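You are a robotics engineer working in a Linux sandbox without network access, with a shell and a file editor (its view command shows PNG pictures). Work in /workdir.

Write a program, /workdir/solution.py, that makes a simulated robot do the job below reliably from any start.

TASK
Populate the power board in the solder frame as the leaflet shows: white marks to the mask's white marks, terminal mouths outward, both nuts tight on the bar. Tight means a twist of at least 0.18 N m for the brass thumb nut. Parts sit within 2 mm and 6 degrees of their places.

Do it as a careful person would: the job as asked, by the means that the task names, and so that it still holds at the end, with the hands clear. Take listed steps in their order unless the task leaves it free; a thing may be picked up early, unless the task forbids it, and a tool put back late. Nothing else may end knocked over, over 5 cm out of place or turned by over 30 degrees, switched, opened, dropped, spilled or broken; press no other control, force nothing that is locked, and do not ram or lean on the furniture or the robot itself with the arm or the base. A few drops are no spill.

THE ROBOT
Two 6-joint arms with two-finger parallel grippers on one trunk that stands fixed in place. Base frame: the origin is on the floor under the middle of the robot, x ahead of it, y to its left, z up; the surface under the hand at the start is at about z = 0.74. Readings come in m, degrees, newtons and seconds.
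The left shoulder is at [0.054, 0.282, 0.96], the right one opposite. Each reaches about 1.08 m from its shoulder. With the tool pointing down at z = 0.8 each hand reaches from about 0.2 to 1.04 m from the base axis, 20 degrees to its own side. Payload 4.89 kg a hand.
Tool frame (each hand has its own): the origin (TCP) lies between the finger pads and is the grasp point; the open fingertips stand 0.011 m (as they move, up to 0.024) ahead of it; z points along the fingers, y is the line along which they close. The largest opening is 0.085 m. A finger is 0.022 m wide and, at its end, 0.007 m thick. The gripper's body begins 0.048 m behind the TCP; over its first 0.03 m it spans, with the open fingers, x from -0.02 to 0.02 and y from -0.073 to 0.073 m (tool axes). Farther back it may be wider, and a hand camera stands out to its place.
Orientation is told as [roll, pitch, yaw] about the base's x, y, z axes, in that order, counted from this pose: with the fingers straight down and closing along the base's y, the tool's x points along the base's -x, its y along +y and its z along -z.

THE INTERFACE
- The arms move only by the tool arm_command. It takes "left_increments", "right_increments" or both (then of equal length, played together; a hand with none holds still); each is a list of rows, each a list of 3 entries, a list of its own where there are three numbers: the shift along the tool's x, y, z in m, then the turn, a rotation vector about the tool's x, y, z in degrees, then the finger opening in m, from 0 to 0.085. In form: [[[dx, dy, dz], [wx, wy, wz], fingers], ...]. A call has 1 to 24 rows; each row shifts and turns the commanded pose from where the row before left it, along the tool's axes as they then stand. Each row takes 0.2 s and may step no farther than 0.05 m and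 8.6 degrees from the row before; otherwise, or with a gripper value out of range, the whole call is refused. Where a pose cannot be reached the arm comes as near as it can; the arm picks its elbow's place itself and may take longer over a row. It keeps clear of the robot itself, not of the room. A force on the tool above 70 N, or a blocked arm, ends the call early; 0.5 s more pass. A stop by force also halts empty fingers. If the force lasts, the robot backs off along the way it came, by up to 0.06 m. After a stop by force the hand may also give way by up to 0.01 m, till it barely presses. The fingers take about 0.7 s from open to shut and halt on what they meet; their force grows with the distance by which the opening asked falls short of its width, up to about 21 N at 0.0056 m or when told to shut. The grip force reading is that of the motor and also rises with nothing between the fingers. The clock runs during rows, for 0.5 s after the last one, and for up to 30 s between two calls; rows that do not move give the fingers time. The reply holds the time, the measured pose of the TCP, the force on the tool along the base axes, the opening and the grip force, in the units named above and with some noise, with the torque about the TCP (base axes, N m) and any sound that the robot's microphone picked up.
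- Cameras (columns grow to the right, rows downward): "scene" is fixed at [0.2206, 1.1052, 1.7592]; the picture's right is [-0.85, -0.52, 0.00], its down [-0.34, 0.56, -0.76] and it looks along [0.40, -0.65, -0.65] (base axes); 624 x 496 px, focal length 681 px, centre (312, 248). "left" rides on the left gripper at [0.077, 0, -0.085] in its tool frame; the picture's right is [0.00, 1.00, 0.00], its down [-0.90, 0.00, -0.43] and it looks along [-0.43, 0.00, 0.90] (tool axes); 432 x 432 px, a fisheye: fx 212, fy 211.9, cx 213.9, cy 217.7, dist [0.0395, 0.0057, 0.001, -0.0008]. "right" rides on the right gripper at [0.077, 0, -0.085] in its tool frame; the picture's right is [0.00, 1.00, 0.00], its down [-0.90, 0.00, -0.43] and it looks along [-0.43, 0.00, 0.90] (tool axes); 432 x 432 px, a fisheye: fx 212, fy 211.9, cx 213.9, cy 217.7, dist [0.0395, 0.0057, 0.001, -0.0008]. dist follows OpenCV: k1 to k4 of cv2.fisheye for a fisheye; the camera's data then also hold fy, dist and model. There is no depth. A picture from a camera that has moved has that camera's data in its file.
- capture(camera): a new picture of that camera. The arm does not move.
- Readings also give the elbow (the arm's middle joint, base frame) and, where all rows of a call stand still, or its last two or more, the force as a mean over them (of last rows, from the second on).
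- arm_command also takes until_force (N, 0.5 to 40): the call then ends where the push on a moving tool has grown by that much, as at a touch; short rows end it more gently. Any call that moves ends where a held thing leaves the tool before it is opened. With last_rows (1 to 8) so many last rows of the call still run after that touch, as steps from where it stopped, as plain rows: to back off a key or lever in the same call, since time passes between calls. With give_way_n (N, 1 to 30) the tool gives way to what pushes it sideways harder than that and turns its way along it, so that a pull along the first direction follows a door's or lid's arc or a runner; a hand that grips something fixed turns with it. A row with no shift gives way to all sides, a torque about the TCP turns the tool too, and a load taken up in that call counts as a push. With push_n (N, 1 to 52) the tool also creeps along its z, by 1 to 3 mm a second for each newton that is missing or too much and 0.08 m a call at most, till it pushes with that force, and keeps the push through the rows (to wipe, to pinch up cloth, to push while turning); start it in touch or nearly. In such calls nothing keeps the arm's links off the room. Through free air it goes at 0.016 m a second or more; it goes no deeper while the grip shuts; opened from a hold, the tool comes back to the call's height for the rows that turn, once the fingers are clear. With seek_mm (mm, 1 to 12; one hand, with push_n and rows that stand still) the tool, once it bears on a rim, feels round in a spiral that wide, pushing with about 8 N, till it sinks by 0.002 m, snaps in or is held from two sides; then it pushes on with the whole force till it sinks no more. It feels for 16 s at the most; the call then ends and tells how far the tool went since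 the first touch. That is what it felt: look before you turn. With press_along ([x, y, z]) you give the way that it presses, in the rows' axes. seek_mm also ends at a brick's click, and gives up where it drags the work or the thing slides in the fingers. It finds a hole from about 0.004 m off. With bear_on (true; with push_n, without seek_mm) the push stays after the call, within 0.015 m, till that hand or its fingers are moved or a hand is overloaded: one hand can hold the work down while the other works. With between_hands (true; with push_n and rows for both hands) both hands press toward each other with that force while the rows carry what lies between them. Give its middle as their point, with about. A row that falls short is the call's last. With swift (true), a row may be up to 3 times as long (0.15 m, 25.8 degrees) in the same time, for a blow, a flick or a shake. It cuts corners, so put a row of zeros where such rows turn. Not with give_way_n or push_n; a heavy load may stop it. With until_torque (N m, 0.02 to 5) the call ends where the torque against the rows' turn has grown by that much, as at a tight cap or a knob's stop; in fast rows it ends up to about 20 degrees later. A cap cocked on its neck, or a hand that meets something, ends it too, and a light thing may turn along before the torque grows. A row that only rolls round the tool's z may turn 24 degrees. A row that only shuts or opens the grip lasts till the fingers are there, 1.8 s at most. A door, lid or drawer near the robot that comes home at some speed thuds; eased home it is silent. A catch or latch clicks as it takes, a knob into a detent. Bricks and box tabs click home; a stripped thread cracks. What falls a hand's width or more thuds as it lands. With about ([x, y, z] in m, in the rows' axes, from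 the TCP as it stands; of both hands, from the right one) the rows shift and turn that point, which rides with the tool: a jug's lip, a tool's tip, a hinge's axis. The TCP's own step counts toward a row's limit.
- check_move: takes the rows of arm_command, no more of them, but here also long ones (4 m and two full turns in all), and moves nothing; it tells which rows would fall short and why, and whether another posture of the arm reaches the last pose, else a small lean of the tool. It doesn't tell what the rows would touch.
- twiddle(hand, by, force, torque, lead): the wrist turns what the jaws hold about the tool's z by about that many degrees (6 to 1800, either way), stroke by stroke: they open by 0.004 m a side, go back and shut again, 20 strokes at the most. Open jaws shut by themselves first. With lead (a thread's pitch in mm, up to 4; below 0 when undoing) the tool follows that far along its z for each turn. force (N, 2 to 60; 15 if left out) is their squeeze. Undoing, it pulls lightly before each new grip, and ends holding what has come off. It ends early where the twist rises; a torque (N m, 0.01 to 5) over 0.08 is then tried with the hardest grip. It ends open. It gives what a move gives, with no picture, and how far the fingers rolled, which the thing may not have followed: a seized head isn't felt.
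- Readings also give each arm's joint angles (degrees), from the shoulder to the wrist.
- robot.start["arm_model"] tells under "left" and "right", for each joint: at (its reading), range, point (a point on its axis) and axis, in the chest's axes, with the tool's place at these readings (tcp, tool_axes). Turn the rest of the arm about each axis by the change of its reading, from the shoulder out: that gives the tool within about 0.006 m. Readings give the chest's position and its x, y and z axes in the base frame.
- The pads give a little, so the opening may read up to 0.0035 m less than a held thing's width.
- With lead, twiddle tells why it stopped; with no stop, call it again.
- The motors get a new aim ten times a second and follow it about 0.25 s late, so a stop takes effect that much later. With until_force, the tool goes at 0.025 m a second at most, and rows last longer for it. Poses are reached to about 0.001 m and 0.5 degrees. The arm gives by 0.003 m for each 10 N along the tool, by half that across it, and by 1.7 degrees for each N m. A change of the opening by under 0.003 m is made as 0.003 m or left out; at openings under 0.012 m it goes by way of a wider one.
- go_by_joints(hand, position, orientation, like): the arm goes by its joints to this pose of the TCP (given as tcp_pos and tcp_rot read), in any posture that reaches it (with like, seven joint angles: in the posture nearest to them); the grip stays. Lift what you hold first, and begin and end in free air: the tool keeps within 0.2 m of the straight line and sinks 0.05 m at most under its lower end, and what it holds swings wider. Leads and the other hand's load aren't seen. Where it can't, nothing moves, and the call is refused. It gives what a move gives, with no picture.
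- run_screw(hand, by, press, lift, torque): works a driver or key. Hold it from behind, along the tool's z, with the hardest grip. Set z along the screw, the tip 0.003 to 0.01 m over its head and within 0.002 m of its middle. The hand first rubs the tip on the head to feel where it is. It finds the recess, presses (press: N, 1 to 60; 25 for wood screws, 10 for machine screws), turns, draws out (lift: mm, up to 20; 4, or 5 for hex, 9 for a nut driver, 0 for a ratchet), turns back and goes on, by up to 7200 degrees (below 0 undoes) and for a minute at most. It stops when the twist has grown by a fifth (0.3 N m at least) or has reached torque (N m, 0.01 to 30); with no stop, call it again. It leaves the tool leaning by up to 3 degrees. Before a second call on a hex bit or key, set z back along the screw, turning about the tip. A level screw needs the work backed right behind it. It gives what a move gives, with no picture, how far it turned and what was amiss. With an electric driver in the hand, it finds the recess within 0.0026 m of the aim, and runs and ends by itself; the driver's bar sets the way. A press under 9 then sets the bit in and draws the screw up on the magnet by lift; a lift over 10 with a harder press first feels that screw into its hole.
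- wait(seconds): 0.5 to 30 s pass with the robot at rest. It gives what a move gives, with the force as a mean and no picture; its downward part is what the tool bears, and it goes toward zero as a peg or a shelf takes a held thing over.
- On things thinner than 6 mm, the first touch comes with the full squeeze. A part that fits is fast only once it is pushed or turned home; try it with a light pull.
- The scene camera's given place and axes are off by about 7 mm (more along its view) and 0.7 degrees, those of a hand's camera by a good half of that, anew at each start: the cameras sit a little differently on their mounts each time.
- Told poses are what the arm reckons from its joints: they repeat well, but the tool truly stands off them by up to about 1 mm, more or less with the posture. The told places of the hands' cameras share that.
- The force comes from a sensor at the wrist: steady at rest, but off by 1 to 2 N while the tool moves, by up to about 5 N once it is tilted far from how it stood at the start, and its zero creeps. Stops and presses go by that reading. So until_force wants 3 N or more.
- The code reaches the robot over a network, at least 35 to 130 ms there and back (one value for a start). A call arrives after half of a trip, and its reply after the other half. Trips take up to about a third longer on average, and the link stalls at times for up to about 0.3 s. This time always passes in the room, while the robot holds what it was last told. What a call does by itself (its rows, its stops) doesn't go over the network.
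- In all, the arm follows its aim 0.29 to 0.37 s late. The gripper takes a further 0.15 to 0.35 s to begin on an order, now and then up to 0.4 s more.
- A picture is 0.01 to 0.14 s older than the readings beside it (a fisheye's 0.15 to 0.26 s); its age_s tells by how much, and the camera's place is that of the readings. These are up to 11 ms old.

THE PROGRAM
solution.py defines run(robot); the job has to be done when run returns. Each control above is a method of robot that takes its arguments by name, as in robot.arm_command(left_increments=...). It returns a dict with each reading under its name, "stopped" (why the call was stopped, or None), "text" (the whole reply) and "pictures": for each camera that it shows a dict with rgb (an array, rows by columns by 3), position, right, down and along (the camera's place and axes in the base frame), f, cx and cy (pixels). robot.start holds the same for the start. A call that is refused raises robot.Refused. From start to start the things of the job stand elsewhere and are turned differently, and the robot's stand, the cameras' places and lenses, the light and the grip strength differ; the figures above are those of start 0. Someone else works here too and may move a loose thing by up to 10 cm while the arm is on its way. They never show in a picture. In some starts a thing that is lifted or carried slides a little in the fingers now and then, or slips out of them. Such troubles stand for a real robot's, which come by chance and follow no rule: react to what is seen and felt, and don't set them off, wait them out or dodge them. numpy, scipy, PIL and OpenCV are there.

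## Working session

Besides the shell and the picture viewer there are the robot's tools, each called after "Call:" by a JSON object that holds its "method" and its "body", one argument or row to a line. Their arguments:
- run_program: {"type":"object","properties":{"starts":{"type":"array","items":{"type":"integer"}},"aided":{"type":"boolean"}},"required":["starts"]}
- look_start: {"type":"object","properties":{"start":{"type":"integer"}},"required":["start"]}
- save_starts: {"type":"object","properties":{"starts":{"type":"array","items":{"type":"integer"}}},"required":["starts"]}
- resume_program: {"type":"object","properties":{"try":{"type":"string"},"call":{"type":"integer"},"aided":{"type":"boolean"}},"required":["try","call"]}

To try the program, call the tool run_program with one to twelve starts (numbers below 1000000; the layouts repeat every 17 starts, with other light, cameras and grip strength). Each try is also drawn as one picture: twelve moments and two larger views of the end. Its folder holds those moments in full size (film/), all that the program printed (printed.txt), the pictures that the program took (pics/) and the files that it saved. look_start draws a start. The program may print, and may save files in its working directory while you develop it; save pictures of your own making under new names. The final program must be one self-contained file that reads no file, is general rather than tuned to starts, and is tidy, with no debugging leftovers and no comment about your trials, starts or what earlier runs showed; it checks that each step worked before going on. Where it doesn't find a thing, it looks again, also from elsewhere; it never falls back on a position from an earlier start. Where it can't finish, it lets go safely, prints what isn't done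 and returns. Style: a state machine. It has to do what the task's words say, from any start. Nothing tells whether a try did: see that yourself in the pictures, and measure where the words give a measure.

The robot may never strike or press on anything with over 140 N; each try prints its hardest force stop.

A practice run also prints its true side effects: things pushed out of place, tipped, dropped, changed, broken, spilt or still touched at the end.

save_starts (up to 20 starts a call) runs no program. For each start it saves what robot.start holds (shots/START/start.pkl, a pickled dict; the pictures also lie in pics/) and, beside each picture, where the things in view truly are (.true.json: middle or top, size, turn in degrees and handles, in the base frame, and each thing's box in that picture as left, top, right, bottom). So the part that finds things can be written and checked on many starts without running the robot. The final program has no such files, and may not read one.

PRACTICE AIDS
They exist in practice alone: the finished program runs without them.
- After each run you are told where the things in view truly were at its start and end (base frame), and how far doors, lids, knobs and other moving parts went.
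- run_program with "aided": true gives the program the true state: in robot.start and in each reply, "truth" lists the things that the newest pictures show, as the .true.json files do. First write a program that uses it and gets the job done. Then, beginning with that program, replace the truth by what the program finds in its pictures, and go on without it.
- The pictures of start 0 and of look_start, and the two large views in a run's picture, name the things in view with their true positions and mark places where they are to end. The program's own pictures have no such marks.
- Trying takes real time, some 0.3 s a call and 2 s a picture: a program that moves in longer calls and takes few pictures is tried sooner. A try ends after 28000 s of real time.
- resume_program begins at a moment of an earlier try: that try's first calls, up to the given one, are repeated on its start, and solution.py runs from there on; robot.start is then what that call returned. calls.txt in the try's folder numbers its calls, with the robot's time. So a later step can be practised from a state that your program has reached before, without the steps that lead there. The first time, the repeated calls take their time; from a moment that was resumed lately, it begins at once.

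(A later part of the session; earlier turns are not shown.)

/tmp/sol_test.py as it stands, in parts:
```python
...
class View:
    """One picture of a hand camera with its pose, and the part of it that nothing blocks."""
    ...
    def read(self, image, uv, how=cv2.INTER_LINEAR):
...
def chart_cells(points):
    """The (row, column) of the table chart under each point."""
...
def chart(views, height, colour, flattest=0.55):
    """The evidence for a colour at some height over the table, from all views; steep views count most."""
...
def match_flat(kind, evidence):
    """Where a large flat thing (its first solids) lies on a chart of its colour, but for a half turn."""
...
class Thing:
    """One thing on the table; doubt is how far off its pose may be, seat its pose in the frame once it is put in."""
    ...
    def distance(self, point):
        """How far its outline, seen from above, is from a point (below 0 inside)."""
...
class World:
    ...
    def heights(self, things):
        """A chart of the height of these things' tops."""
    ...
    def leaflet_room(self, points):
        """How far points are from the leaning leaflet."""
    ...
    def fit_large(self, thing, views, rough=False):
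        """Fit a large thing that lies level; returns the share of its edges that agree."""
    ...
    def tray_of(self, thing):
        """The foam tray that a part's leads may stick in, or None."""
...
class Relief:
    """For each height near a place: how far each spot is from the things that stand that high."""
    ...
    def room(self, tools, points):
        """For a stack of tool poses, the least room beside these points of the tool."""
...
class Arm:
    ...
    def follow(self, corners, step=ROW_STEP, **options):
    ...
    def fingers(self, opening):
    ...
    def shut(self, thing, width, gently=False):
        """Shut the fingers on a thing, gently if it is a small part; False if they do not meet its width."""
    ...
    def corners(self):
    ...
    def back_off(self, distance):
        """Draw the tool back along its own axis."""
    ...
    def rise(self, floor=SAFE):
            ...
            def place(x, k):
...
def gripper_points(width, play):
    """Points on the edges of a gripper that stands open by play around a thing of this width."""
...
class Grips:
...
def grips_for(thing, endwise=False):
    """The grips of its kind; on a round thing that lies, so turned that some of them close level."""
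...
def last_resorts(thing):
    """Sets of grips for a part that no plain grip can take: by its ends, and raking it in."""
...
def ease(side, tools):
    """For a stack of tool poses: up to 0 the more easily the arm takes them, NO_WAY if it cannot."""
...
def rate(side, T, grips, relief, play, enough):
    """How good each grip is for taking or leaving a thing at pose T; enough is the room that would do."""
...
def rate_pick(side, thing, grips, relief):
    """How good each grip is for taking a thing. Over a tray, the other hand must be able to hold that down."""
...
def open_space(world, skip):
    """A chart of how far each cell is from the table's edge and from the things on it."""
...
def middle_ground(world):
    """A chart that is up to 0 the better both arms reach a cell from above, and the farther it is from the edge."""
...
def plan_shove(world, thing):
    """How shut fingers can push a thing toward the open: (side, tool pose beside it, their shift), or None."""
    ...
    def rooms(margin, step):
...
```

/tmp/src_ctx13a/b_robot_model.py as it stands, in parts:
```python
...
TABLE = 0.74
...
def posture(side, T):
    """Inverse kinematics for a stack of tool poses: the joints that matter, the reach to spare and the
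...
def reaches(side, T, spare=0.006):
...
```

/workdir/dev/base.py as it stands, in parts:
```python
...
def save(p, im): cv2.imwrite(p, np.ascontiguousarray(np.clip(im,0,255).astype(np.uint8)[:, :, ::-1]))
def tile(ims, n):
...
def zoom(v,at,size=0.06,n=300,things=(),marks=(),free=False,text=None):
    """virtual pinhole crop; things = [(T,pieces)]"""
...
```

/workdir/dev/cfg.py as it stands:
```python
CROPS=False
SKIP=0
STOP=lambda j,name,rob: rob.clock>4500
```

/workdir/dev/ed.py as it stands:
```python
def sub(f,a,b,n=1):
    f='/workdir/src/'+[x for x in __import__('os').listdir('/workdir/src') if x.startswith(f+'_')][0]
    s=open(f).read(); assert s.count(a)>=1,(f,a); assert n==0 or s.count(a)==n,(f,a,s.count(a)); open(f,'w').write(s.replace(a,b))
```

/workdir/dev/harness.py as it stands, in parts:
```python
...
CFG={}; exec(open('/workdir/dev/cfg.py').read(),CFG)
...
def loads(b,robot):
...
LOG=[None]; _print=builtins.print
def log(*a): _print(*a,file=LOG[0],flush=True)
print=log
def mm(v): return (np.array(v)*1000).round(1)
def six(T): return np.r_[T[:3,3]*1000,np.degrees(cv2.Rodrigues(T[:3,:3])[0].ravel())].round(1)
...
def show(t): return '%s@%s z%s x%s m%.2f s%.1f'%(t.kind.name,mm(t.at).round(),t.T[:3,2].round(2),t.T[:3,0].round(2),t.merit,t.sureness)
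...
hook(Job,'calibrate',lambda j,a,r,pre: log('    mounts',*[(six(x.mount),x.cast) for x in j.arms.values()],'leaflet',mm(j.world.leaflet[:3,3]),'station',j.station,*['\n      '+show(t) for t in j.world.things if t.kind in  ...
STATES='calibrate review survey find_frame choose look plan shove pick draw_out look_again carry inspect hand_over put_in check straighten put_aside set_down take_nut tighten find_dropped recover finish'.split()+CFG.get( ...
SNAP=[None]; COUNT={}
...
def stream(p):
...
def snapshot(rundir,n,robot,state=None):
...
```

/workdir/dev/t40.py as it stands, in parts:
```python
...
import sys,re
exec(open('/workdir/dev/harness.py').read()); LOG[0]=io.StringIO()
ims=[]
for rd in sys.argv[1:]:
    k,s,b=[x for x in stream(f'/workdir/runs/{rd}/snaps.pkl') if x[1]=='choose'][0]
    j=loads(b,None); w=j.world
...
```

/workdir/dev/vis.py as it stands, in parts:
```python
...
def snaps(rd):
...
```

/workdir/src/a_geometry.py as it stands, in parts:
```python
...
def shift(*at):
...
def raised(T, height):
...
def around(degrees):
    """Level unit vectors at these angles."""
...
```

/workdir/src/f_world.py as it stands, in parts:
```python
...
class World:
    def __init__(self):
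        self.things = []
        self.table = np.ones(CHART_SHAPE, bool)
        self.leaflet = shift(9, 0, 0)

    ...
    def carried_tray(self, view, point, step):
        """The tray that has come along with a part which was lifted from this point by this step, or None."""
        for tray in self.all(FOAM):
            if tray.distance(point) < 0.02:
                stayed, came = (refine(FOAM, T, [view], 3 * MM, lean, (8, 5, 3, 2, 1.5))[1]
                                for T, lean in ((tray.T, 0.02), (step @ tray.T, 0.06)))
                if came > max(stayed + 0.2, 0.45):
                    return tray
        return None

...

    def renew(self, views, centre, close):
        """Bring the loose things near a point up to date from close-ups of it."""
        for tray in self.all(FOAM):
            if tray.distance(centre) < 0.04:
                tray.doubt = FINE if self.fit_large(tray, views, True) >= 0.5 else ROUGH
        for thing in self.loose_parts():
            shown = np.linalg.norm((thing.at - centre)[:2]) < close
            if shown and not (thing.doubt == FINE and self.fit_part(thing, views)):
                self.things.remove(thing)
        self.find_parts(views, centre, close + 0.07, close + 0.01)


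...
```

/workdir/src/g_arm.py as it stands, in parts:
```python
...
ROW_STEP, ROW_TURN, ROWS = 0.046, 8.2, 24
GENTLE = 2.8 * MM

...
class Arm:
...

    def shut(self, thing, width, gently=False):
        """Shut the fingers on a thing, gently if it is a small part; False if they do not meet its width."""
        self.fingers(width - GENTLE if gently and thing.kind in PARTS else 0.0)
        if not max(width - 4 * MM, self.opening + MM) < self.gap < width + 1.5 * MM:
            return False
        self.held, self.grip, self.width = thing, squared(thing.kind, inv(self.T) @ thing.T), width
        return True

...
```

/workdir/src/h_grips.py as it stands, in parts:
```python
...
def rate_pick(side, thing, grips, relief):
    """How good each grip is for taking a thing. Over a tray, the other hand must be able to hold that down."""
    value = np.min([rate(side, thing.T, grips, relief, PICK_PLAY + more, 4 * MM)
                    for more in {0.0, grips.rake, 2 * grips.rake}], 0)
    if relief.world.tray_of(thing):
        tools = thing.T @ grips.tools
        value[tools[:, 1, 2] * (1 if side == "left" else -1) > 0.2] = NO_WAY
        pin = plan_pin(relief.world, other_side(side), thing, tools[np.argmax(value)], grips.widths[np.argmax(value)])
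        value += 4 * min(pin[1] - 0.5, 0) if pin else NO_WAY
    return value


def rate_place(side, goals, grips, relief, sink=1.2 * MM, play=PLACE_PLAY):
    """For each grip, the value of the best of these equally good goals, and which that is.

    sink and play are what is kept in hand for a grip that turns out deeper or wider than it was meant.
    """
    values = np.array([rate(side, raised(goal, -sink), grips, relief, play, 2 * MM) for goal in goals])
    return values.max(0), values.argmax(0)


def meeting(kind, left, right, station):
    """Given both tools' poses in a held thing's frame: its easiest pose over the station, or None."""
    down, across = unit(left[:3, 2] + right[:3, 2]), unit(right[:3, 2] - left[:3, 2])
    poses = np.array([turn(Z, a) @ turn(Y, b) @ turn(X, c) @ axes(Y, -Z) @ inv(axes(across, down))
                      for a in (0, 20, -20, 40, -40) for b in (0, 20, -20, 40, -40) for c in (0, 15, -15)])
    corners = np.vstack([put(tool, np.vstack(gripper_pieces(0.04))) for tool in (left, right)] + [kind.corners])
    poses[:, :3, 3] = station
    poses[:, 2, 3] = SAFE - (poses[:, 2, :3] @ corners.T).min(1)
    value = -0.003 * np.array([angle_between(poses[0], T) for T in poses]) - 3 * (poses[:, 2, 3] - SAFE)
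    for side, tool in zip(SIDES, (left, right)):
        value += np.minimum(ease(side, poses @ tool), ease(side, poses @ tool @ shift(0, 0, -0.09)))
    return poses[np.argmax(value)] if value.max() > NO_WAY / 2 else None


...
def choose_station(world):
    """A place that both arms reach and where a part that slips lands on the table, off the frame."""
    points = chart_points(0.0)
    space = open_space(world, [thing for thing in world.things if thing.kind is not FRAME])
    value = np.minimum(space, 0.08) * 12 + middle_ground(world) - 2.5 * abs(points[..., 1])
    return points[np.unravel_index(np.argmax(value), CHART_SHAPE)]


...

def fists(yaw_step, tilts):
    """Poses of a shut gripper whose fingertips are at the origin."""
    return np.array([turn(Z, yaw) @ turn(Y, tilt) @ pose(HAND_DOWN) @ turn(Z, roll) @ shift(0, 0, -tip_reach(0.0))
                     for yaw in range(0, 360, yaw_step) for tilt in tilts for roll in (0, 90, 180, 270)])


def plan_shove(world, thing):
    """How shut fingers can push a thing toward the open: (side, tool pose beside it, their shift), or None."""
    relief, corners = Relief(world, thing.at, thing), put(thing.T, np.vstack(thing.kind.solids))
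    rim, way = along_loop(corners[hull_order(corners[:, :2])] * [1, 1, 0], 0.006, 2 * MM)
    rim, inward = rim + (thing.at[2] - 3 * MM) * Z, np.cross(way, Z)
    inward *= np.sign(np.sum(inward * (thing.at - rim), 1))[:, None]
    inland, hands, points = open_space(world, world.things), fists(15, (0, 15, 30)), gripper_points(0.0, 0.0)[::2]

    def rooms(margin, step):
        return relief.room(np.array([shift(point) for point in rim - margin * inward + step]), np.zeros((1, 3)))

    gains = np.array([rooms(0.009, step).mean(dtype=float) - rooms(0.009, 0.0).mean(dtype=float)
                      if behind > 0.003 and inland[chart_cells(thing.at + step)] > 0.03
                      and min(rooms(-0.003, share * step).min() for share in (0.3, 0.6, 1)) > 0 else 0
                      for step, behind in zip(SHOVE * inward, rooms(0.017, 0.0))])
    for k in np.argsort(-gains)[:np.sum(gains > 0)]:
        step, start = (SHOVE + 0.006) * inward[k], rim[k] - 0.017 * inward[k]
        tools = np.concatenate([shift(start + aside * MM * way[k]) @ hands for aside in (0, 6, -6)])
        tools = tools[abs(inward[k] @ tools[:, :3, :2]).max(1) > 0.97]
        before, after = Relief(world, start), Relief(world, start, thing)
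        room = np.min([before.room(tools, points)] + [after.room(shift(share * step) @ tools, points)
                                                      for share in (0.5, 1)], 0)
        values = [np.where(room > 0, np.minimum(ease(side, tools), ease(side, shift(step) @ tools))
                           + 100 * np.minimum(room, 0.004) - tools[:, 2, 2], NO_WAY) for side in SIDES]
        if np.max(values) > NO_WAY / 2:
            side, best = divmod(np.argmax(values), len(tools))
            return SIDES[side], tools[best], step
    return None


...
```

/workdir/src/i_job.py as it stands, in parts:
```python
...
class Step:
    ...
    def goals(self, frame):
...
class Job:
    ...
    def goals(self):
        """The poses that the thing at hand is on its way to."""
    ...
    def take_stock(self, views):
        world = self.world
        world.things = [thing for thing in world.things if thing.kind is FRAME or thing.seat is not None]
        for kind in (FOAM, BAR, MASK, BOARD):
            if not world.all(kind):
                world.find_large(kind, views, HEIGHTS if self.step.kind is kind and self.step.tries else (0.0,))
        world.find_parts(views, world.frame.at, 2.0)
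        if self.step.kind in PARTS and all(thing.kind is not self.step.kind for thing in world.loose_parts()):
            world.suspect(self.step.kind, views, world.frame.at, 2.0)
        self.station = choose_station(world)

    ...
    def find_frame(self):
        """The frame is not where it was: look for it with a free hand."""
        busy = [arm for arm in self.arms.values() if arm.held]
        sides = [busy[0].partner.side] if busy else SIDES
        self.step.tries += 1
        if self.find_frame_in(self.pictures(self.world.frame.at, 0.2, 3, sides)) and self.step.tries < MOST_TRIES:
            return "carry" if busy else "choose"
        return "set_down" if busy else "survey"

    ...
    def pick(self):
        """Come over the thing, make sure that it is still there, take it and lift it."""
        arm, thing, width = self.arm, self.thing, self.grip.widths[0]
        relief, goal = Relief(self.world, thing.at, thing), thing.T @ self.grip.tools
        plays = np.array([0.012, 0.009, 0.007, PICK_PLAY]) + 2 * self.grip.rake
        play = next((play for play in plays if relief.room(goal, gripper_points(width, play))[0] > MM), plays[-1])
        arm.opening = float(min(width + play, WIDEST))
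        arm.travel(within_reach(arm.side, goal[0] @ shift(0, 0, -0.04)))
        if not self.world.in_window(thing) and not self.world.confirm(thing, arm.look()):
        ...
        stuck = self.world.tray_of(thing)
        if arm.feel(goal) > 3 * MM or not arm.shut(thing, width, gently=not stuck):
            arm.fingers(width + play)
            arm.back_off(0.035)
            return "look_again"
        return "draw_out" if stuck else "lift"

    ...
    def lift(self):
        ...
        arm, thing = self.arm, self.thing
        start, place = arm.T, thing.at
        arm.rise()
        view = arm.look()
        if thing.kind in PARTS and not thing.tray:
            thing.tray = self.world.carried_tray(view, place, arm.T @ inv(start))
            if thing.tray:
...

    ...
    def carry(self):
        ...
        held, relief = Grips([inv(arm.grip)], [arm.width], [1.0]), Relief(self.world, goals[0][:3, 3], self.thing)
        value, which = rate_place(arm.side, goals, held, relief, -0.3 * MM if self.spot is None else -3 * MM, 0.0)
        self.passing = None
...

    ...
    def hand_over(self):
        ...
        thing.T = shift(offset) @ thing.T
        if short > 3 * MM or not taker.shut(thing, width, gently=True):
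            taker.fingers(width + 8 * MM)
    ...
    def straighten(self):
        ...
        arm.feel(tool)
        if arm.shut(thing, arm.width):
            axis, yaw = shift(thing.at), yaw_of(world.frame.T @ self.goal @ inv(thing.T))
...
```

```bash
cd /workdir; sed -n 1,58p src/b_robot_model.py; cat > /tmp/d1.py <<'P'
exec(open('/workdir/dev/harness.py').read()); LOG[0]=io.StringIO()
import sys; CFG.pop('STOP')
for rd in sys.argv[1:]:
    S=list(stream(f'/workdir/runs/{rd}/snaps.pkl'))
    for i,(k,s,b) in enumerate(S[:-1]):
        if s=='carry' and S[i+1][1]=='set_down':
            j=loads(b,None); arm=j.arm; goals=j.goals(); rel=Relief(j.world,goals[0][:3,3],j.thing); out=[]
            for g in goals:
                tool=raised(g,0.3*MM)@inv(arm.grip); q=posture(arm.side,tool); q2=posture(arm.side,raised(tool,.03)); pts=gripper_points(arm.width,0.)
                out.append('tilt %.0f spare %.0f/%.0f roll %.0f swing %.0f nod %.0f reach %d%d room %.1f tipz %.1f'%(np.degrees(np.arccos(-tool[2,2])),q['spare']*1000,q2['spare']*1000,q['roll'],q['swing'],q['nod'],reaches(arm.side,tool),reaches(arm.side,raised(tool,.03)),rel.room(tool[None],pts)[0]*1000,(put(tool,pts)[:,2].min()-TABLE)*1000))
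            _print(rd[4:],k,j.thing.kind.name[:6],arm.side,'passes',j.passes,*out,sep=' | ')
P
python3 /tmp/d1.py 044_start116 044_start109 044_start111 044_start112 044_start113 044_start115 043_start103 043_start108 043_start101
```

```text
# ---------------------------------------------------------------- the arms and the grippers

SIDES = ("left", "right")
TABLE = 0.74
HAND_DOWN = np.diag([-1.0, 1.0, -1.0])
LENS = np.array([0.077, 0.0, -0.085])
LENS_AXES = np.array([[0, 1, 0], [-0.9027, 0, -0.4302], [-0.4302, 0, 0.9027]]).T
HIP = np.array([0.06, 0.42, 0.96])
UPPER_ARM, FOREARM, ARM_OFFSET, WRIST_LINK, TOOL_LENGTH = 0.425, 0.392, 0.134, 0.1, 0.242
WRIST_RADIUS, WIDEST = 0.06, 0.085


def tool_pose(position, rpy):
    return pose(Rotation.from_euler("xyz", rpy, degrees=True).as_matrix() @ HAND_DOWN, position)


def posture(side, T):
    """Inverse kinematics for a stack of tool poses: the joints that matter, the reach to spare and the
    height of the wrist's underside."""
    mirror = np.array([1, 1 if side == "left" else -1, 1])
    x, z = T[..., :3, 0] * mirror, T[..., :3, 2] * mirror
    centre = T[..., :3, 3] * mirror - TOOL_LENGTH * z - HIP
    radius = np.maximum(np.hypot(centre[..., 0], centre[..., 1]), ARM_OFFSET)
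    heading = np.degrees(np.arctan2(centre[..., 1], centre[..., 0]) + np.arcsin(ARM_OFFSET / radius))
    out, across = around(heading), around(heading + 90)
    link = unit(np.cross(z, across))
    wrist = centre - WRIST_LINK * link
    far, high = np.sum(wrist * out, -1), wrist[..., 2]
    stretch = np.hypot(far, high)
    return dict(spare=np.minimum(UPPER_ARM + FOREARM - stretch, stretch - 0.25),
                swing=np.degrees(np.arcsin(np.clip(np.sum(z * across, -1), -1, 1))),
                nod=np.degrees(np.arctan2(link[..., 2], np.sum(link * out, -1))),
                roll=np.degrees(np.arctan2(np.sum(x * np.cross(z, link), -1), -np.sum(x * link, -1))),
                underside=np.minimum(high, centre[..., 2]) + HIP[2] - WRIST_RADIUS,
                centre=(centre + HIP) * mirror, across=across * mirror)


def reaches(side, T, spare=0.006):
    q = posture(side, T)
    return ((q["spare"] > spare) & (q["underside"] > TABLE + 0.04)
            & (abs(q["swing"]) < 72) & (abs(q["nod"]) < 80) & (abs(q["roll"]) < 166))


def tip_reach(gap):
    """How far the fingertips stand ahead of the TCP at this opening."""
    return np.sqrt(0.0571 ** 2 - (gap / 2 - 0.0055) ** 2) - 0.0325


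def block(xs, ys, zs):
    return np.array([[x, y, z] for x in xs for y in ys for z in zs], float)


def drum(radius, z0, z1, sides=32, at=(0, 0)):
    ring = around(np.arange(sides) * 360 / sides) * radius + [*at, 0]
    return np.vstack([ring + z0 * Z, ring + z1 * Z])


start116 | 110 | choke | left | passes | 0 | tilt 6 spare -29/-32 roll 120 swing 5 nod -3 reach 00 room 11.2 tipz 26.7 | tilt 6 spare -1/-4 roll -63 swing -5 nod 2 reach 00 room 12.0 tipz 26.7
start116 | 131 | choke | left | passes | 0 | tilt 6 spare 2/-1 roll -63 swing -6 nod 3 reach 00 room 12.0 tipz 27.3 | tilt 7 spare -32/-35 roll 120 swing 6 nod -3 reach 00 room 11.7 tipz 27.3
start116 | 153 | choke | left | passes | 0 | tilt 7 spare -32/-35 roll 120 swing 6 nod -3 reach 00 room 11.7 tipz 27.6 | tilt 7 spare 1/-2 roll -63 swing -6 nod 3 reach 00 room 12.0 tipz 27.6
start109 | 121 | choke | left | passes | 1 | tilt 14 spare 8/5 roll -73 swing -13 nod 4 reach 10 room 9.8 tipz 23.0 | tilt 14 spare -58/-61 roll 115 swing 12 nod -6 reach 00 room 12.0 tipz 22.9
start109 | 142 | choke | left | passes | 0 | tilt 12 spare -54/-57 roll 114 swing 11 nod -5 reach 00 room 12.0 tipz 23.1 | tilt 12 spare 4/1 roll -72 swing -12 nod 4 reach 00 room 10.3 tipz 23.1
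start109 | 164 | choke | left | passes | 0 | tilt 11 spare -51/-55 roll 114 swing 10 nod -5 reach 00 room 12.0 tipz 25.7 | tilt 11 spare 2/-1 roll -72 swing -11 nod 3 reach 00 room 10.8 tipz 25.7
start109 | 185 | choke | left | passes | 0 | tilt 15 spare -59/-62 roll -65 swing 13 nod -6 reach 00 room 12.0 tipz 22.9 | tilt 15 spare 8/6 roll 107 swing -14 nod 4 reach 10 room 10.3 tipz 22.9
start109 | 206 | choke | left | passes | 0 | tilt 14 spare 8/5 roll -73 swing -13 nod 4 reach 10 room 9.8 tipz 22.8 | tilt 14 spare -58/-61 roll 115 swing 12 nod -6 reach 00 room 12.0 tipz 22.7
start109 | 227 | choke | left | passes | 0 | tilt 12 spare -52/-55 roll 114 swing 11 nod -5 reach 00 room 12.0 tipz 23.1 | tilt 12 spare 3/-0 roll -72 swing -12 nod 3 reach 00 room 11.3 tipz 23.1
start109 | 372 | large  | left | passes | 1 | tilt 3 spare 26/22 roll 45 swing -2 nod -2 reach 11 room -0.2 tipz 29.8
start111 | 156 | large  | left | passes | 1 | tilt 1 spare 40/36 roll -8 swing -0 nod -1 reach 11 room -0.2 tipz 30.4
start111 | 244 | large  | left | passes | 1 | tilt 1 spare 62/58 roll -6 swing -0 nod -1 reach 11 room -0.2 tipz 30.4
start111 | 478 | purple | left | passes | 1 | tilt 5 spare 12/9 roll 14 swing -1 nod -5 reach 11 room -0.2 tipz 17.0
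start112 | 221 | large  | left | passes | 0 | tilt 100 spare -279/-275 roll 14 swing 54 nod -107 reach 00 room -12.0 tipz -73.0
start113 | 674 | termin | left | passes | 1 | tilt 90 spare -182/-179 roll 91 swing 77 nod -91 reach 00 room -12.0 tipz -47.2
start115 | 265 | large  | right | passes | 1 | tilt 15 spare 21/19 roll -5 swing -1 nod 15 reach 11 room -0.2 tipz 31.3
start103 | 198 | large  | left | passes | 0 | tilt 102 spare -208/-204 roll 16 swing 53 nod -111 reach 00 room -12.0 tipz -85.2
start103 | 524 | purple | left | passes | 2 | tilt 46 spare 215/219 roll 9 swing 10 nod 45 reach 11 room -0.2 tipz 19.6
start103 | 744 | relay | right | passes | 1 | tilt 71 spare -308/-308 roll -173 swing -20 nod -70 reach 00 room -27.8 tipz -36.6
start108 | 588 | termin | left | passes | 1 | tilt 177 spare -226/-213 roll 163 swing -1 nod -178 reach 00 room -59.4 tipz -294.1
start101 | 428 | purple | left | passes | 1 | tilt 25 spare 59/57 roll 107 swing -24 nod 7 reach 11 room -0.2 tipz 20.2
```

```bash
cd /workdir; cat > /tmp/d2.py <<'P'
exec(open('/workdir/dev/harness.py').read()); LOG[0]=io.StringIO()
import sys; CFG.pop('STOP')
rd,n=sys.argv[1],int(sys.argv[2])
j=snapshot(rd,n,None,'plan'); w=j.world; t=j.thing; _print(show(t),'leaflet room',mm(w.leaflet_room(t.at[None])),six(w.leaflet),'edge',mm(open_space(w,w.things)[chart_cells(t.at)]))
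for o in w.things:
    if o is not t and o.distance(t.at)<.07: _print('  near',show(o),'d',mm(o.distance(t.at)),'doubt',mm(o.doubt))
rel=Relief(w,t.at,t)
for name,g in [('sides',grips_for(t))]+[('lr%d'%i,g) for i,g in enumerate(last_resorts(t))]:
    for side in SIDES:
        a=rate(side,t.T,g,None,PICK_PLAY,4*MM); b=rate_pick(side,t,g,rel); k=np.flatnonzero(a>-50)
        tools=t.T@g.tools[k]; room=np.array([rel.room(T[None],gripper_points(wd,PICK_PLAY))[0] for T,wd in zip(tools,g.widths[k])]); lf=np.array([w.leaflet_room(put(T,gripper_points(wd,PICK_PLAY))).min() for T,wd in zip(tools,g.widths[k])])
        _print(name,side,len(g.tools),'reach',len(k),'free',(b>-50).sum(),'best room',mm(np.sort(room)[-3:]) if len(k) else '', 'leaf ok',(lf>.008).sum())
P
python3 /tmp/d2.py 044_start112 520; python3 /tmp/d2.py 044_start116 169; cat dev/pic.py; python3 dev/pic.py 044_start112 515 517 519; cp v/a.png v/b.png; python3 dev/pic.py 044_start116 163 165 167 169; python3 - <<'P'
import cv2,numpy as np
a=cv2.imread('/workdir/v/a.png'); b=cv2.imread('/workdir/v/b.png'); print(a.shape,b.shape)
P
```

```text
purple capacitor@[1018.   14.  749.] z[-0.15 -0.99 -0.01] x[-0.83  0.12  0.55] m1.73 s0.6 leaflet room [62.8] [1073.   37.  740.    0.    0.  -84.] edge 56.0
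  near frame@[894.  90. 740.] z[-0.  0.  1.] x[-0.01 -1.    0.  ] m1.00 s0.0 d 39.6 doubt 0.8
  near mask@[894.  90. 753.] z[-0.  0.  1.] x[-0.01 -1.    0.  ] m1.00 s9.0 d 55.6 doubt 0.2
  near board@[894.  90. 749.] z[-0.  0.  1.] x[-0.01 -1.    0.  ] m1.00 s9.0 d 59.6 doubt 0.2
sides left 25514 reach 428 free 0 best room [-12. -12. -12.] leaf ok 428
sides right 25514 reach 262 free 0 best room [-12. -12. -12.] leaf ok 262
lr0 left 960 reach 21 free 0 best room [-0.2 -0.2 -0.2] leaf ok 21
lr0 right 960 reach 0 free 0 best room  leaf ok 0
lr1 left 51028 reach 864 free 0 best room [-0.8 -0.8 -0.8] leaf ok 864
lr1 right 51028 reach 488 free 0 best room [4.2 5.2 5.2] leaf ok 488
lr2 left 1920 reach 42 free 0 best room [-0.2 -0.2 -0.2] leaf ok 42
lr2 right 1920 reach 0 free 0 best room  leaf ok 0
lr3 left 51028 reach 934 free 0 best room [-0.2 -0.2 -0.2] leaf ok 934
lr3 right 51028 reach 528 free 0 best room [12. 12. 12.] leaf ok 528
lr4 left 1920 reach 45 free 0 best room [-0.2 -0.2 -0.2] leaf ok 45
lr4 right 1920 reach 12 free 0 best room [-12. -12. -12.] leaf ok 12
choke@[729.  40. 753.] z[ 0.24 -0.94 -0.24] x[ 0.66  0.34 -0.67] m1.29 s9.0 leaflet room [306.2] [1025.  129.  740.    0.    0.  -88.] edge 148.0
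  near frame@[866.  73. 740.] z[ 0. -0.  1.] x[ 0.22 -0.97 -0.  ] m1.00 s0.0 d 56.5 doubt 0.8
  near bar@[709. 101. 748.] z[-0. -0.  1.] x[-0.  1.  0.] m1.00 s0.0 d 11.9 doubt 4.0
sides left 3208 reach 526 free 0 best room [-0.8 -0.8 -0.8] leaf ok 526
sides right 3208 reach 126 free 0 best room [-4. -4. -4.] leaf ok 126
lr0 left 6416 reach 1036 free 0 best room [10.5 10.5 10.5] leaf ok 1036
lr0 right 6416 reach 244 free 0 best room [-4. -4. -4.] leaf ok 244
lr1 left 6416 reach 1014 free 0 best room [12. 12. 12.] leaf ok 1014
lr1 right 6416 reach 240 free 0 best room [12. 12. 12.] leaf ok 240
# raw pictures of a run: pic.py RUN call call ...
import sys
exec(open('/workdir/dev/harness.py').read())
rd=sys.argv[1]; want=[int(a) for a in sys.argv[2:]]; ims=[]
caps=[(k,kw,r) for k,name,kw,r in stream(f'/workdir/runs/{rd}/calls.pkl') if name=='capture']
for w in want:
    k,kw,r=next(c for c in caps if c[0]>=w); im=cv2.imdecode(r['pictures'][kw['camera']]['rgb'],1).copy(); cv2.putText(im,str(k),(3,14),0,.5,(255,255,0),1); ims.append(im)
save('/workdir/v/a.png',tile(ims,3))
(864, 1296, 3) (432, 1296, 3)
```

```bash
cd /workdir; cat > /tmp/z.py <<'P'
exec(open('/workdir/dev/harness.py').read()); LOG[0]=io.StringIO()
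import sys; CFG.pop('STOP'); ims=[]
for spec in sys.argv[1:]:
    rd,n,size=spec.split(':'); n=int(n); j=snapshot(rd,n,None,'plan'); t=j.thing
    caps=[(k,kw,r) for k,name,kw,r in stream(f'/workdir/runs/{rd}/calls.pkl') if name=='capture' and k<=n][-4:]
    for k,kw,r in caps:
        p=r['pictures'][kw['camera']]; v=View(dict(p,rgb=cv2.imdecode(p['rgb'],1)),j.arms[kw['camera']].mount)
        ims.append(zoom(v,t.at,float(size),300,[(t.T,t.kind.edges)]+[(o.T,o.kind.edges) for o in j.world.things if o.kind in (FOAM,BAR)],text=f'{rd} {k}'))
save('/workdir/v/a.png',tile(ims,4))
P
python3 /tmp/z.py 044_start112:520:0.16 044_start116:169:0.09 044_start113:746:0.16
```

```text
Traceback (most recent call last):
  File "/tmp/z.py", line 4, in <module>
    rd,n,size=spec.split(':'); n=int(n); j=snapshot(rd,n,None,'plan'); t=j.thing
                                           ~~~~~~~~^^^^^^^^^^^^^^^^^^
  File "<string>", line 110, in snapshot
IndexError: list index out of range
```

View /workdir/v/a.png

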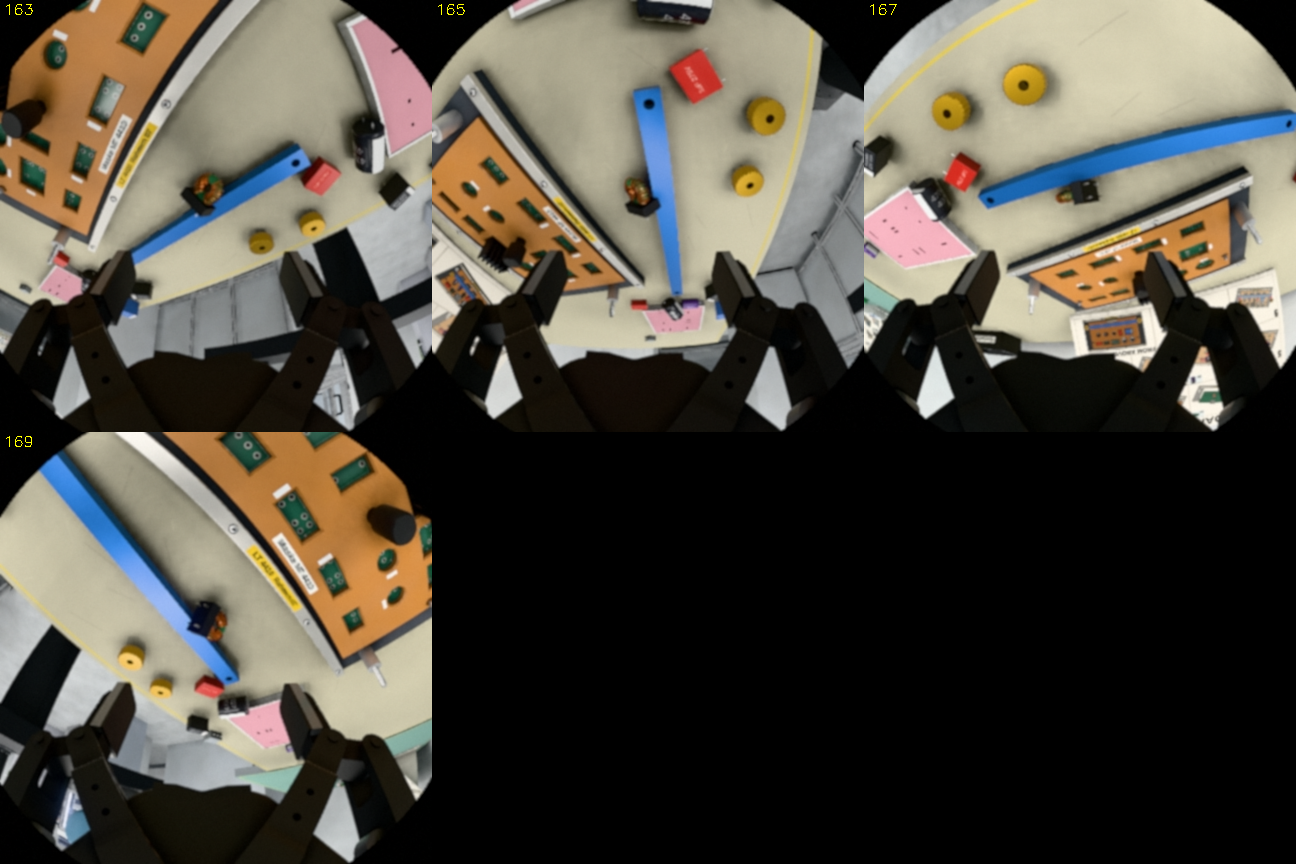

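```bash
cd /workdir; cat > /tmp/d3.py <<'P'
exec(open('/workdir/dev/harness.py').read()); LOG[0]=io.StringIO()
import glob,re
for lp in sorted(glob.glob('/workdir/runs/0[34]*/log.txt')):
    L=open(lp).read().split('\n'); rd=lp.split('/')[-2]
    ns=[int(re.match(r'#(\d+)',L[i+1]).group(1)) for i,l in enumerate(L) if 'slipped out' in l and 'Setback' in l and 'INJECTED' not in L[i-1] and re.match(r'#(\d+)',L[i+1])]
    if not ns: continue
    S=list(stream(f'/workdir/runs/{rd}/snaps.pkl'))
    for n in ns:
        i=next(i for i,s in enumerate(S) if s[0]==n and s[1]=='find_dropped'); j=loads(S[i][2],None); t=j.thing; a=j.arm
        if t.kind in LARGE: continue
        j2=loads(S[min(i+1,len(S)-1)][2],None); e=open_space(j.world,j.world.things)
        land=j2.thing.at if S[i+1][1]=='look_again' else None
        _print(rd,n,S[i-1][1],t.kind.name[:6],'open %.0f'%(a.opening*1000),'at',mm(t.at).round(),'edge %.0f'%(e[chart_cells(t.at)]*1000),'z',a.T[:3,2].round(1),'y',a.T[:3,1].round(1),'moved',None if land is None else mm(land-t.at)[:2].round(),'station',mm(j.station[:2]),'e %.0f'%(e[chart_cells(j.station)]*1000))
P
python3 /tmp/d3.py; sed -n '/^class Kind/,/^WINDOWS/p' src/d_kinds.py | grep -n "ends\|CHOKE\|self.round" | cut -c1-150
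```

```text
035_start23 551 pick transf open 0 at [755. 590. 830.] edge 170 z [ 0. -0. -1.] y [-0.6 -0.8 -0. ] moved [1. 0.] station [674.   0.] e 90
035_start25 1294 put_in nut open 0 at [677. 254. 823.] edge 94 z [-0. -0. -1.] y [-0.2  1.  -0. ] moved [-77.  77.] station [672.   0.] e 90
041_start51 335 hand_over film c open 0 at [708. -49. 825.] edge 76 z [-0.   0.3 -0.9] y [-0.7  0.7  0.3] moved None station [730.   0.] e 98
041_start53 551 hand_over termin open 0 at [723.  65. 832.] edge 142 z [-0.  -0.4 -0.9] y [-0.5  0.8 -0.4] moved [ 23. -47.] station [738. -82.] e 156
041_start62 310 hand_over film c open 0 at [685. -86. 825.] edge 104 z [ 0.   0.5 -0.9] y [0.6 0.7 0.4] moved [59. 18.] station [742.  -4.] e 160
042_start62 310 hand_over film c open 24 at [685. -87. 826.] edge 102 z [ 0.   0.5 -0.9] y [0.6 0.7 0.4] moved [ 26. -20.] station [742.  -4.] e 160
042_start62 440 draw_out transf open 0 at [771. 534. 779.] edge 188 z [ 0.  0. -1.] y [0.1 1.  0. ] moved [ 59. -62.] station [742.  -4.] e 160
043_start100 581 hand_over termin open 21 at [720.   0. 832.] edge 88 z [ 0.  -0.7 -0.7] y [ 1. -0.  0.] moved [ -75. -110.] station [720.   0.] e 88
043_start101 514 hand_over purple open 15 at [709. 109. 824.] edge 126 z [ 0.2 -0.2 -1. ] y [-0.5  0.8 -0.3] moved [60. 51.] station [676.   0.] e 94
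043_start102 164 pick large  open 22 at [700.  48. 824.] edge 68 z [ 0.   0.3 -1. ] y [-1.  0. -0.] moved [ -5. -80.] station [732.   0.] e 100
043_start104 324 hand_over film c open 24 at [730. -42. 832.] edge 148 z [-0.1  0.5 -0.8] y [-0.9  0.3  0.2] moved [-99.  69.] station [738. -82.] e 156
043_start104 419 pick purple open 15 at [ 761. -300.  821.] edge 180 z [-0.  0. -1.] y [ 0.5  0.9 -0. ] moved [-43. -69.] station [738. -82.] e 156
043_start104 445 pick purple open 29 at [ 720. -370.  821.] edge 138 z [ 0. -0. -1.] y [-0.9  0.4 -0. ] moved [ 40. -16.] station [738. -82.] e 156
043_start104 555 pick purple open 15 at [740. -61. 820.] edge 158 z [-0.  0. -1.] y [0.1 1.  0. ] moved [-1. -3.] station [738. -82.] e 156
043_start106 138 pick large  open 22 at [1022.  344.  817.] edge 68 z [ 0.3 -0.1 -1. ] y [-0.9  0.3 -0.3] moved [ 18. -36.] station [756. -52.] e 122
043_start106 513 pick transf open 30 at [769. -10. 830.] edge 134 z [ 0. -0. -1.] y [-0. -1.  0.] moved [-32. -15.] station [756. -52.] e 122
043_start106 876 inspect relay open 0 at [ 768. -104.  831.] edge 134 z [-0.1  0.4 -0.9] y [ 1.   0.1 -0. ] moved [-16.  38.] station [756. -52.] e 122
043_start107 161 pick large  open 22 at [683. -76. 820.] edge 50 z [ 0.6 -0.3 -0.7] y [ 0.4  0.9 -0. ] moved [-1.  3.] station [728.   0.] e 96
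044_start110 286 inspect large  open 0 at [683.   0. 834.] edge 100 z [-0.5  0.6 -0.7] y [ 0.7 -0.2 -0.7] moved [-65. -60.] station [682.   0.] e 100
044_start113 436 draw_out transf open 0 at [772. 534. 778.] edge 188 z [ 0.  0. -1.] y [0.1 1.  0. ] moved [-11. -30.] station [744.  -6.] e 160
044_start114 110 put_in choke open 7 at [ 768. -193.  833.] edge 186 z [ 0.1 -0.  -1. ] y [-0.1  1.  -0. ] moved [-160.  108.] station [674.   0.] e 92
044_start114 131 pick choke open 23 at [608. -86. 819.] edge 26 z [ 0.1 -0.  -1. ] y [0.2 1.  0. ] moved [178. 118.] station [674.   0.] e 92
044_start116 154 put_aside choke open 7 at [760. -28. 831.] edge 178 z [ 0.  -0.1 -1. ] y [ 0.9  0.4 -0. ] moved [-33.  68.] station [714.   0.] e 132
8:    faces: for each closing direction of a grip, the solid that the pads bear on (ends: the same for top and leads);
26:        self.round = len(faces) > 2
27:        self.ends = [(Z, self.corners)] if tips and cues else []
78:CHOKE, TERMINAL, NUT = choke_part(), terminal_part(), nut_part()
86:PARTS = {CHOKE: 1, BIG: 2, FILM: 2, TRANSFORMER: 1, PURPLE: 2, TERMINAL: 2, RELAY: 2, NUT: 2}
96:WINDOWS = [(4, CHOKE, (43, 43), 0), (4, BIG, (-43, 43), 90), (4, BIG, (-80, 43), 90),
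```

```bash
cd /workdir; cp -r src /tmp/src_ctx13b; python3 - <<'P'
exec(open('/workdir/dev/ed.py').read())
# squeeze
sub('g','GENTLE = 2.8 * MM','SQUEEZE = 6 * MM')
sub('g','''    def shut(self, thing, width, gently=False):
        """Shut the fingers on a thing, gently if it is a small part; False if they do not meet its width."""
        self.fingers(width - GENTLE if gently and thing.kind in PARTS else 0.0)
''','''    def shut(self, thing, width, hardest=False):
        """Shut the fingers on a thing, on a small part no farther than it takes; False if they do not meet its width."""
        self.fingers(0.0 if hardest or thing.kind in LARGE else width - SQUEEZE)
''')
sub('i','arm.shut(thing, width, gently=not stuck)','arm.shut(thing, width, hardest=bool(stuck))')
sub('i','taker.shut(thing, width, gently=True)','taker.shut(thing, width)')
sub('i','if arm.shut(thing, arm.width):','if arm.shut(thing, arm.width, hardest=True):')
# leeway
sub('h','''def rate_place(side, goals, grips, relief, sink=1.2 * MM, play=PLACE_PLAY):''','''def leeway(side, T, grips, relief):
    """For each grip on a part at pose T: up to 0 the better it would still do if it turned out deeper or turned."""
    tools = raised(T, -1.5 * MM) @ grips.tools
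    value = 0.8 * np.clip(posture(side, tools)["spare"] / 0.04 - 1, -1, 0)
    for width in np.unique(grips.widths):
        points, k = gripper_points(width, 0.0), grips.widths == width
        value[k] -= 0.35 * (relief.room(tools[k], points[points[:, 2] > points[:, 2].max() - MM]) <= 0)
    return value


def rate_place(side, goals, grips, relief, sink=1.2 * MM, play=PLACE_PLAY):''')
sub('h','''    values = np.array([rate(side, raised(goal, -sink), grips, relief, play, 2 * MM) for goal in goals])
''','''    values = np.array([rate(side, T, grips, relief, play, 2 * MM) + (sink > 0 and leeway(side, T, grips, relief))
                       for T in raised(np.array(goals), -sink)])
''')
sub('h','For each grip on a part at pose T','For each grip on a thing at pose T')
sub('i','relief, -0.3 * MM if self.spot is None else -3 * MM, 0.0)','relief, -1.3 * MM if self.spot is None else -3 * MM, 0.0)')
# failed picks
sub('h','''    if relief.world.tray_of(thing):
        tools = thing.T @ grips.tools
''','''    tools = thing.T @ grips.tools
    failures = sum((np.linalg.norm(tools[:, :3, 3] - T[:3, 3], axis=1) < 0.025) & (abs(tools[:, :3, 1] @ T[:3, 1]) > 0.9)
                   for T in relief.world.failed_grips)
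    value[failures >= 2] = NO_WAY
    if relief.world.tray_of(thing):
''')
sub('h','''    """How good each grip is for taking a thing. Over a tray, the other hand must be able to hold that down."""''','''    """How good each grip is for taking a thing; none is that is like two which failed there. Over a tray, the other
    hand must be able to hold that down."""''')
sub('f','''        self.things = []
        self.table''','''        self.things, self.failed_grips = [], []
        self.table''')
sub('i','''            arm.fingers(width + play)
            arm.back_off(0.035)
''','''            self.world.failed_grips.append(goal)
            arm.fingers(width + play)
            arm.back_off(0.035)
''')
sub('i','''        world = self.world
        world.things = [thing for thing in world.things if thing.kind is FRAME or thing.seat is not None]
''','''        world = self.world
        world.things = [thing for thing in world.things if thing.kind is FRAME or thing.seat is not None]
        world.failed_grips = world.failed_grips[-1:]
''')
sub('i','''        self.step.tries += 1
        return "look" if self.step.tries < MOST_TRIES else "finish"
''','''        self.step.tries += 1
        return "finish" if self.step.tries >= MOST_TRIES else "survey" if self.step.tries == MOST_TRIES // 2 else "look"
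''')
# trays and the bar
sub('f','''        for tray in self.all(FOAM):
            if tray.distance(centre) < 0.04:
                tray.doubt = FINE if self.fit_large(tray, views, True) >= 0.5 else ROUGH
''','''        for large in self.all(FOAM) + [bar for bar in self.all(BAR) if bar.doubt == ROUGH]:
            if large.distance(centre) < 0.04:
                found = self.fit_large(large, views, True) >= 0.5 or large.kind is FOAM and self.follow_tray(large, views)
                large.doubt = FINE if found else ROUGH
''')
sub('f','''    def renew(self, views, centre, close):''','''    def follow_tray(self, tray, views):
        """Find a tray again that has been pushed or turned; False if it does not show near its old place."""
        near = np.linalg.norm(CHART_GRID - tray.at[:2], axis=-1) < 0.2
        evidence = np.where(near, chart(views, np.ptp(FOAM.corners[:, 2]), FOAM.colour), -1).astype(np.float32)
        moved = Thing(FOAM, match_flat(FOAM, evidence)[0])
        if self.fit_large(moved, views, True) < 0.45:
            return False
        tray.T = moved.T
        return True

    def renew(self, views, centre, close):''')
# station, meeting
sub('h','value = np.minimum(space, 0.08) * 12 + middle_ground(world)','value = np.minimum(space, 0.045) * 8 + np.minimum(space, 0.08) * 4 + middle_ground(world)')
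sub('h','''        value += np.minimum(ease(side, poses @ tool), ease(side, poses @ tool @ shift(0, 0, -0.09)))
''','''        value += np.minimum(ease(side, poses @ tool), ease(side, poses @ tool @ shift(0, 0, -0.09)))
        value += 0.5 * np.minimum((poses @ tool)[:, 0, 2], 0)
''')
# inland
sub('h','''def fists(yaw_step, tilts):''','''def plan_inland(world, side, thing, tool, width):
    """The tool poses by which a part that was taken near the table's edge comes in from it, low over what lies there."""
    inland, relief = open_space(world, world.things), Relief(world, thing.at, thing)
    points = np.vstack([gripper_points(width, 0.0)[::2]] + [put(inv(tool) @ thing.T, share * thing.kind.corners)
                                                            for share in (0.5, 1)])
    ways = [(min(inland[chart_cells(thing.at + step)], 0.13) - height - 0.1 * length, height, step)
            for height in (0.02, 0.03, 0.04, 0.055) for length in (0.04, 0.07, 0.1)
            for step in length * around(np.arange(0.0, 360, 20))]
    for value, height, step in sorted(ways, key=itemgetter(0), reverse=True):
        way = np.array([shift(share * step + height * Z) @ tool for share in np.linspace(0, 1, 11)])
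        if value < inland[chart_cells(thing.at)] - 0.02:
            break
        if reaches(side, way).all() and relief.room(raised(way, -6 * MM), points).min() > 4 * MM:
            return [way[0], way[-1]]
    return []


def fists(yaw_step, tilts):''')
sub('i','''        start, place = arm.T, thing.at
        arm.rise()
''','''        start, place = arm.T, thing.at
        if thing.kind in PARTS and all(tray.distance(place) > 0.01 for tray in self.world.all(FOAM)):
            arm.follow(plan_inland(self.world, arm.side, thing, arm.aim, arm.width), step=0.02)
        arm.rise()
''')
# shove
sub('h','''    inland, hands, points = open_space(world, world.things), fists(15, (0, 15, 30)), gripper_points(0.0, 0.0)[::2]
''','''    inland, hands, points = open_space(world, world.things), fists(15, (0, 15, 30, 45)), gripper_points(0.0, 0.0)[::2]
    crowd = cv2.GaussianBlur(world.heights([other for other in world.things if other is not thing]), (0, 0),
                             0.05 / CHART_STEP)
    liking = 0.01 * middle_ground(world) - crowd
''')
sub('h','''    gains = np.array([rooms(0.009, step).mean(dtype=float) - rooms(0.009, 0.0).mean(dtype=float)
                      if behind > 0.003 and inland[chart_cells(thing.at + step)] > 0.03
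                      and min(rooms(-0.003, share * step).min() for share in (0.3, 0.6, 1)) > 0 else 0
                      for step, behind in zip(SHOVE * inward, rooms(0.017, 0.0))])
    for k in np.argsort(-gains)[:np.sum(gains > 0)]:
''','''    def gain(step):
        touching = [np.sum(rooms(-0.003, share * step) <= 0) for share in (0, 0.3, 0.6, 1)]
        if max(touching) > 1.5 * touching[0] or inland[chart_cells(thing.at + step)] < 0.03:
            return NO_WAY
        return (rooms(0.009, step).mean(dtype=float) - rooms(0.009, 0.0).mean(dtype=float)
                + liking[chart_cells(thing.at + step)] - liking[chart_cells(thing.at)])

    gains = np.where(rooms(0.017, 0.0) > 0.003, [gain(step) for step in SHOVE * inward], NO_WAY)
    for k in np.argsort(-gains)[:np.sum(gains > -2 * MM)]:
''')
P
cat >> dev/harness.py <<'P'
World.failed_grips=[]
P
cat > /tmp/d4.py <<'P'
exec(open('/workdir/dev/harness.py').read()); LOG[0]=io.StringIO()
import sys; CFG.pop('STOP')
def pickable(w,t):
    rel=Relief(w,t.at,t)
    return [round(max(rate_pick(s,t,g,rel).max() for s in SIDES),1) for g in [grips_for(t)]+last_resorts(t)]
for spec in sys.argv[1:]:
    rd,n=spec.split(':'); j=snapshot(rd,int(n),None,'plan'); w=j.world; t=j.thing
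    for it in range(4):
        t0=time.time(); pk=pickable(w,t); p=plan_shove(w,t)
        _print(rd,mm(t.at).round(),np.array(pk),p and (p[0],mm(p[1][:3,3]).round(),p[1][:3,2].round(2),mm(p[2]).round()),'%.1fs'%(time.time()-t0))
        if not p or max(pk)>-40: break
        t.T=shift(p[2]*35/46)@t.T
P
python3 /tmp/d4.py 044_start112:520 044_start116:169 044_start116:177 044_start116:185 044_start116:193
```

```text
044_start112 [1018.   14.  749.] [-97.7 -97.7 -97.7 -97.7 -97.7 -97.7] None 5.5s
044_start116 [729.  40. 753.] [-98.6 -98.6 -98.6] ('right', array([740.,  76., 774.]), array([ 0.,  0., -1.]), array([ -0., -46.,   0.])) 2.9s
044_start116 [729.   5. 753.] [-1.1 -0.9 -0.9] ('right', array([740.,  41., 774.]), array([ 0.,  0., -1.]), array([ -0., -46.,   0.])) 1.5s
044_start116 [729.  40. 752.] [-98.7 -98.7 -98.7] ('right', array([740.,  76., 774.]), array([ 0.,  0., -1.]), array([ -0., -46.,   0.])) 1.3s
044_start116 [729.   5. 752.] [-98.7 -98.7 -98.7] ('right', array([740.,  41., 774.]), array([ 0.,  0., -1.]), array([ -0., -46.,   0.])) 1.6s
044_start116 [729. -30. 752.] [-0.9 -0.9 -0.9] ('right', array([719., -65., 770.]), array([-0.35,  0.35, -0.87]), array([36., 28., -0.])) 1.4sTraceback (most recent call last):
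  File "/tmp/d4.py", line 7, in <module>
    rd,n=spec.split(':'); j=snapshot(rd,int(n),None,'plan'); w=j.world; t=j.thing
                            ~~~~~~~~^^^^^^^^^^^^^^^^^^^^^^^
  File "<string>", line 110, in snapshot
IndexError: list index out of range
```

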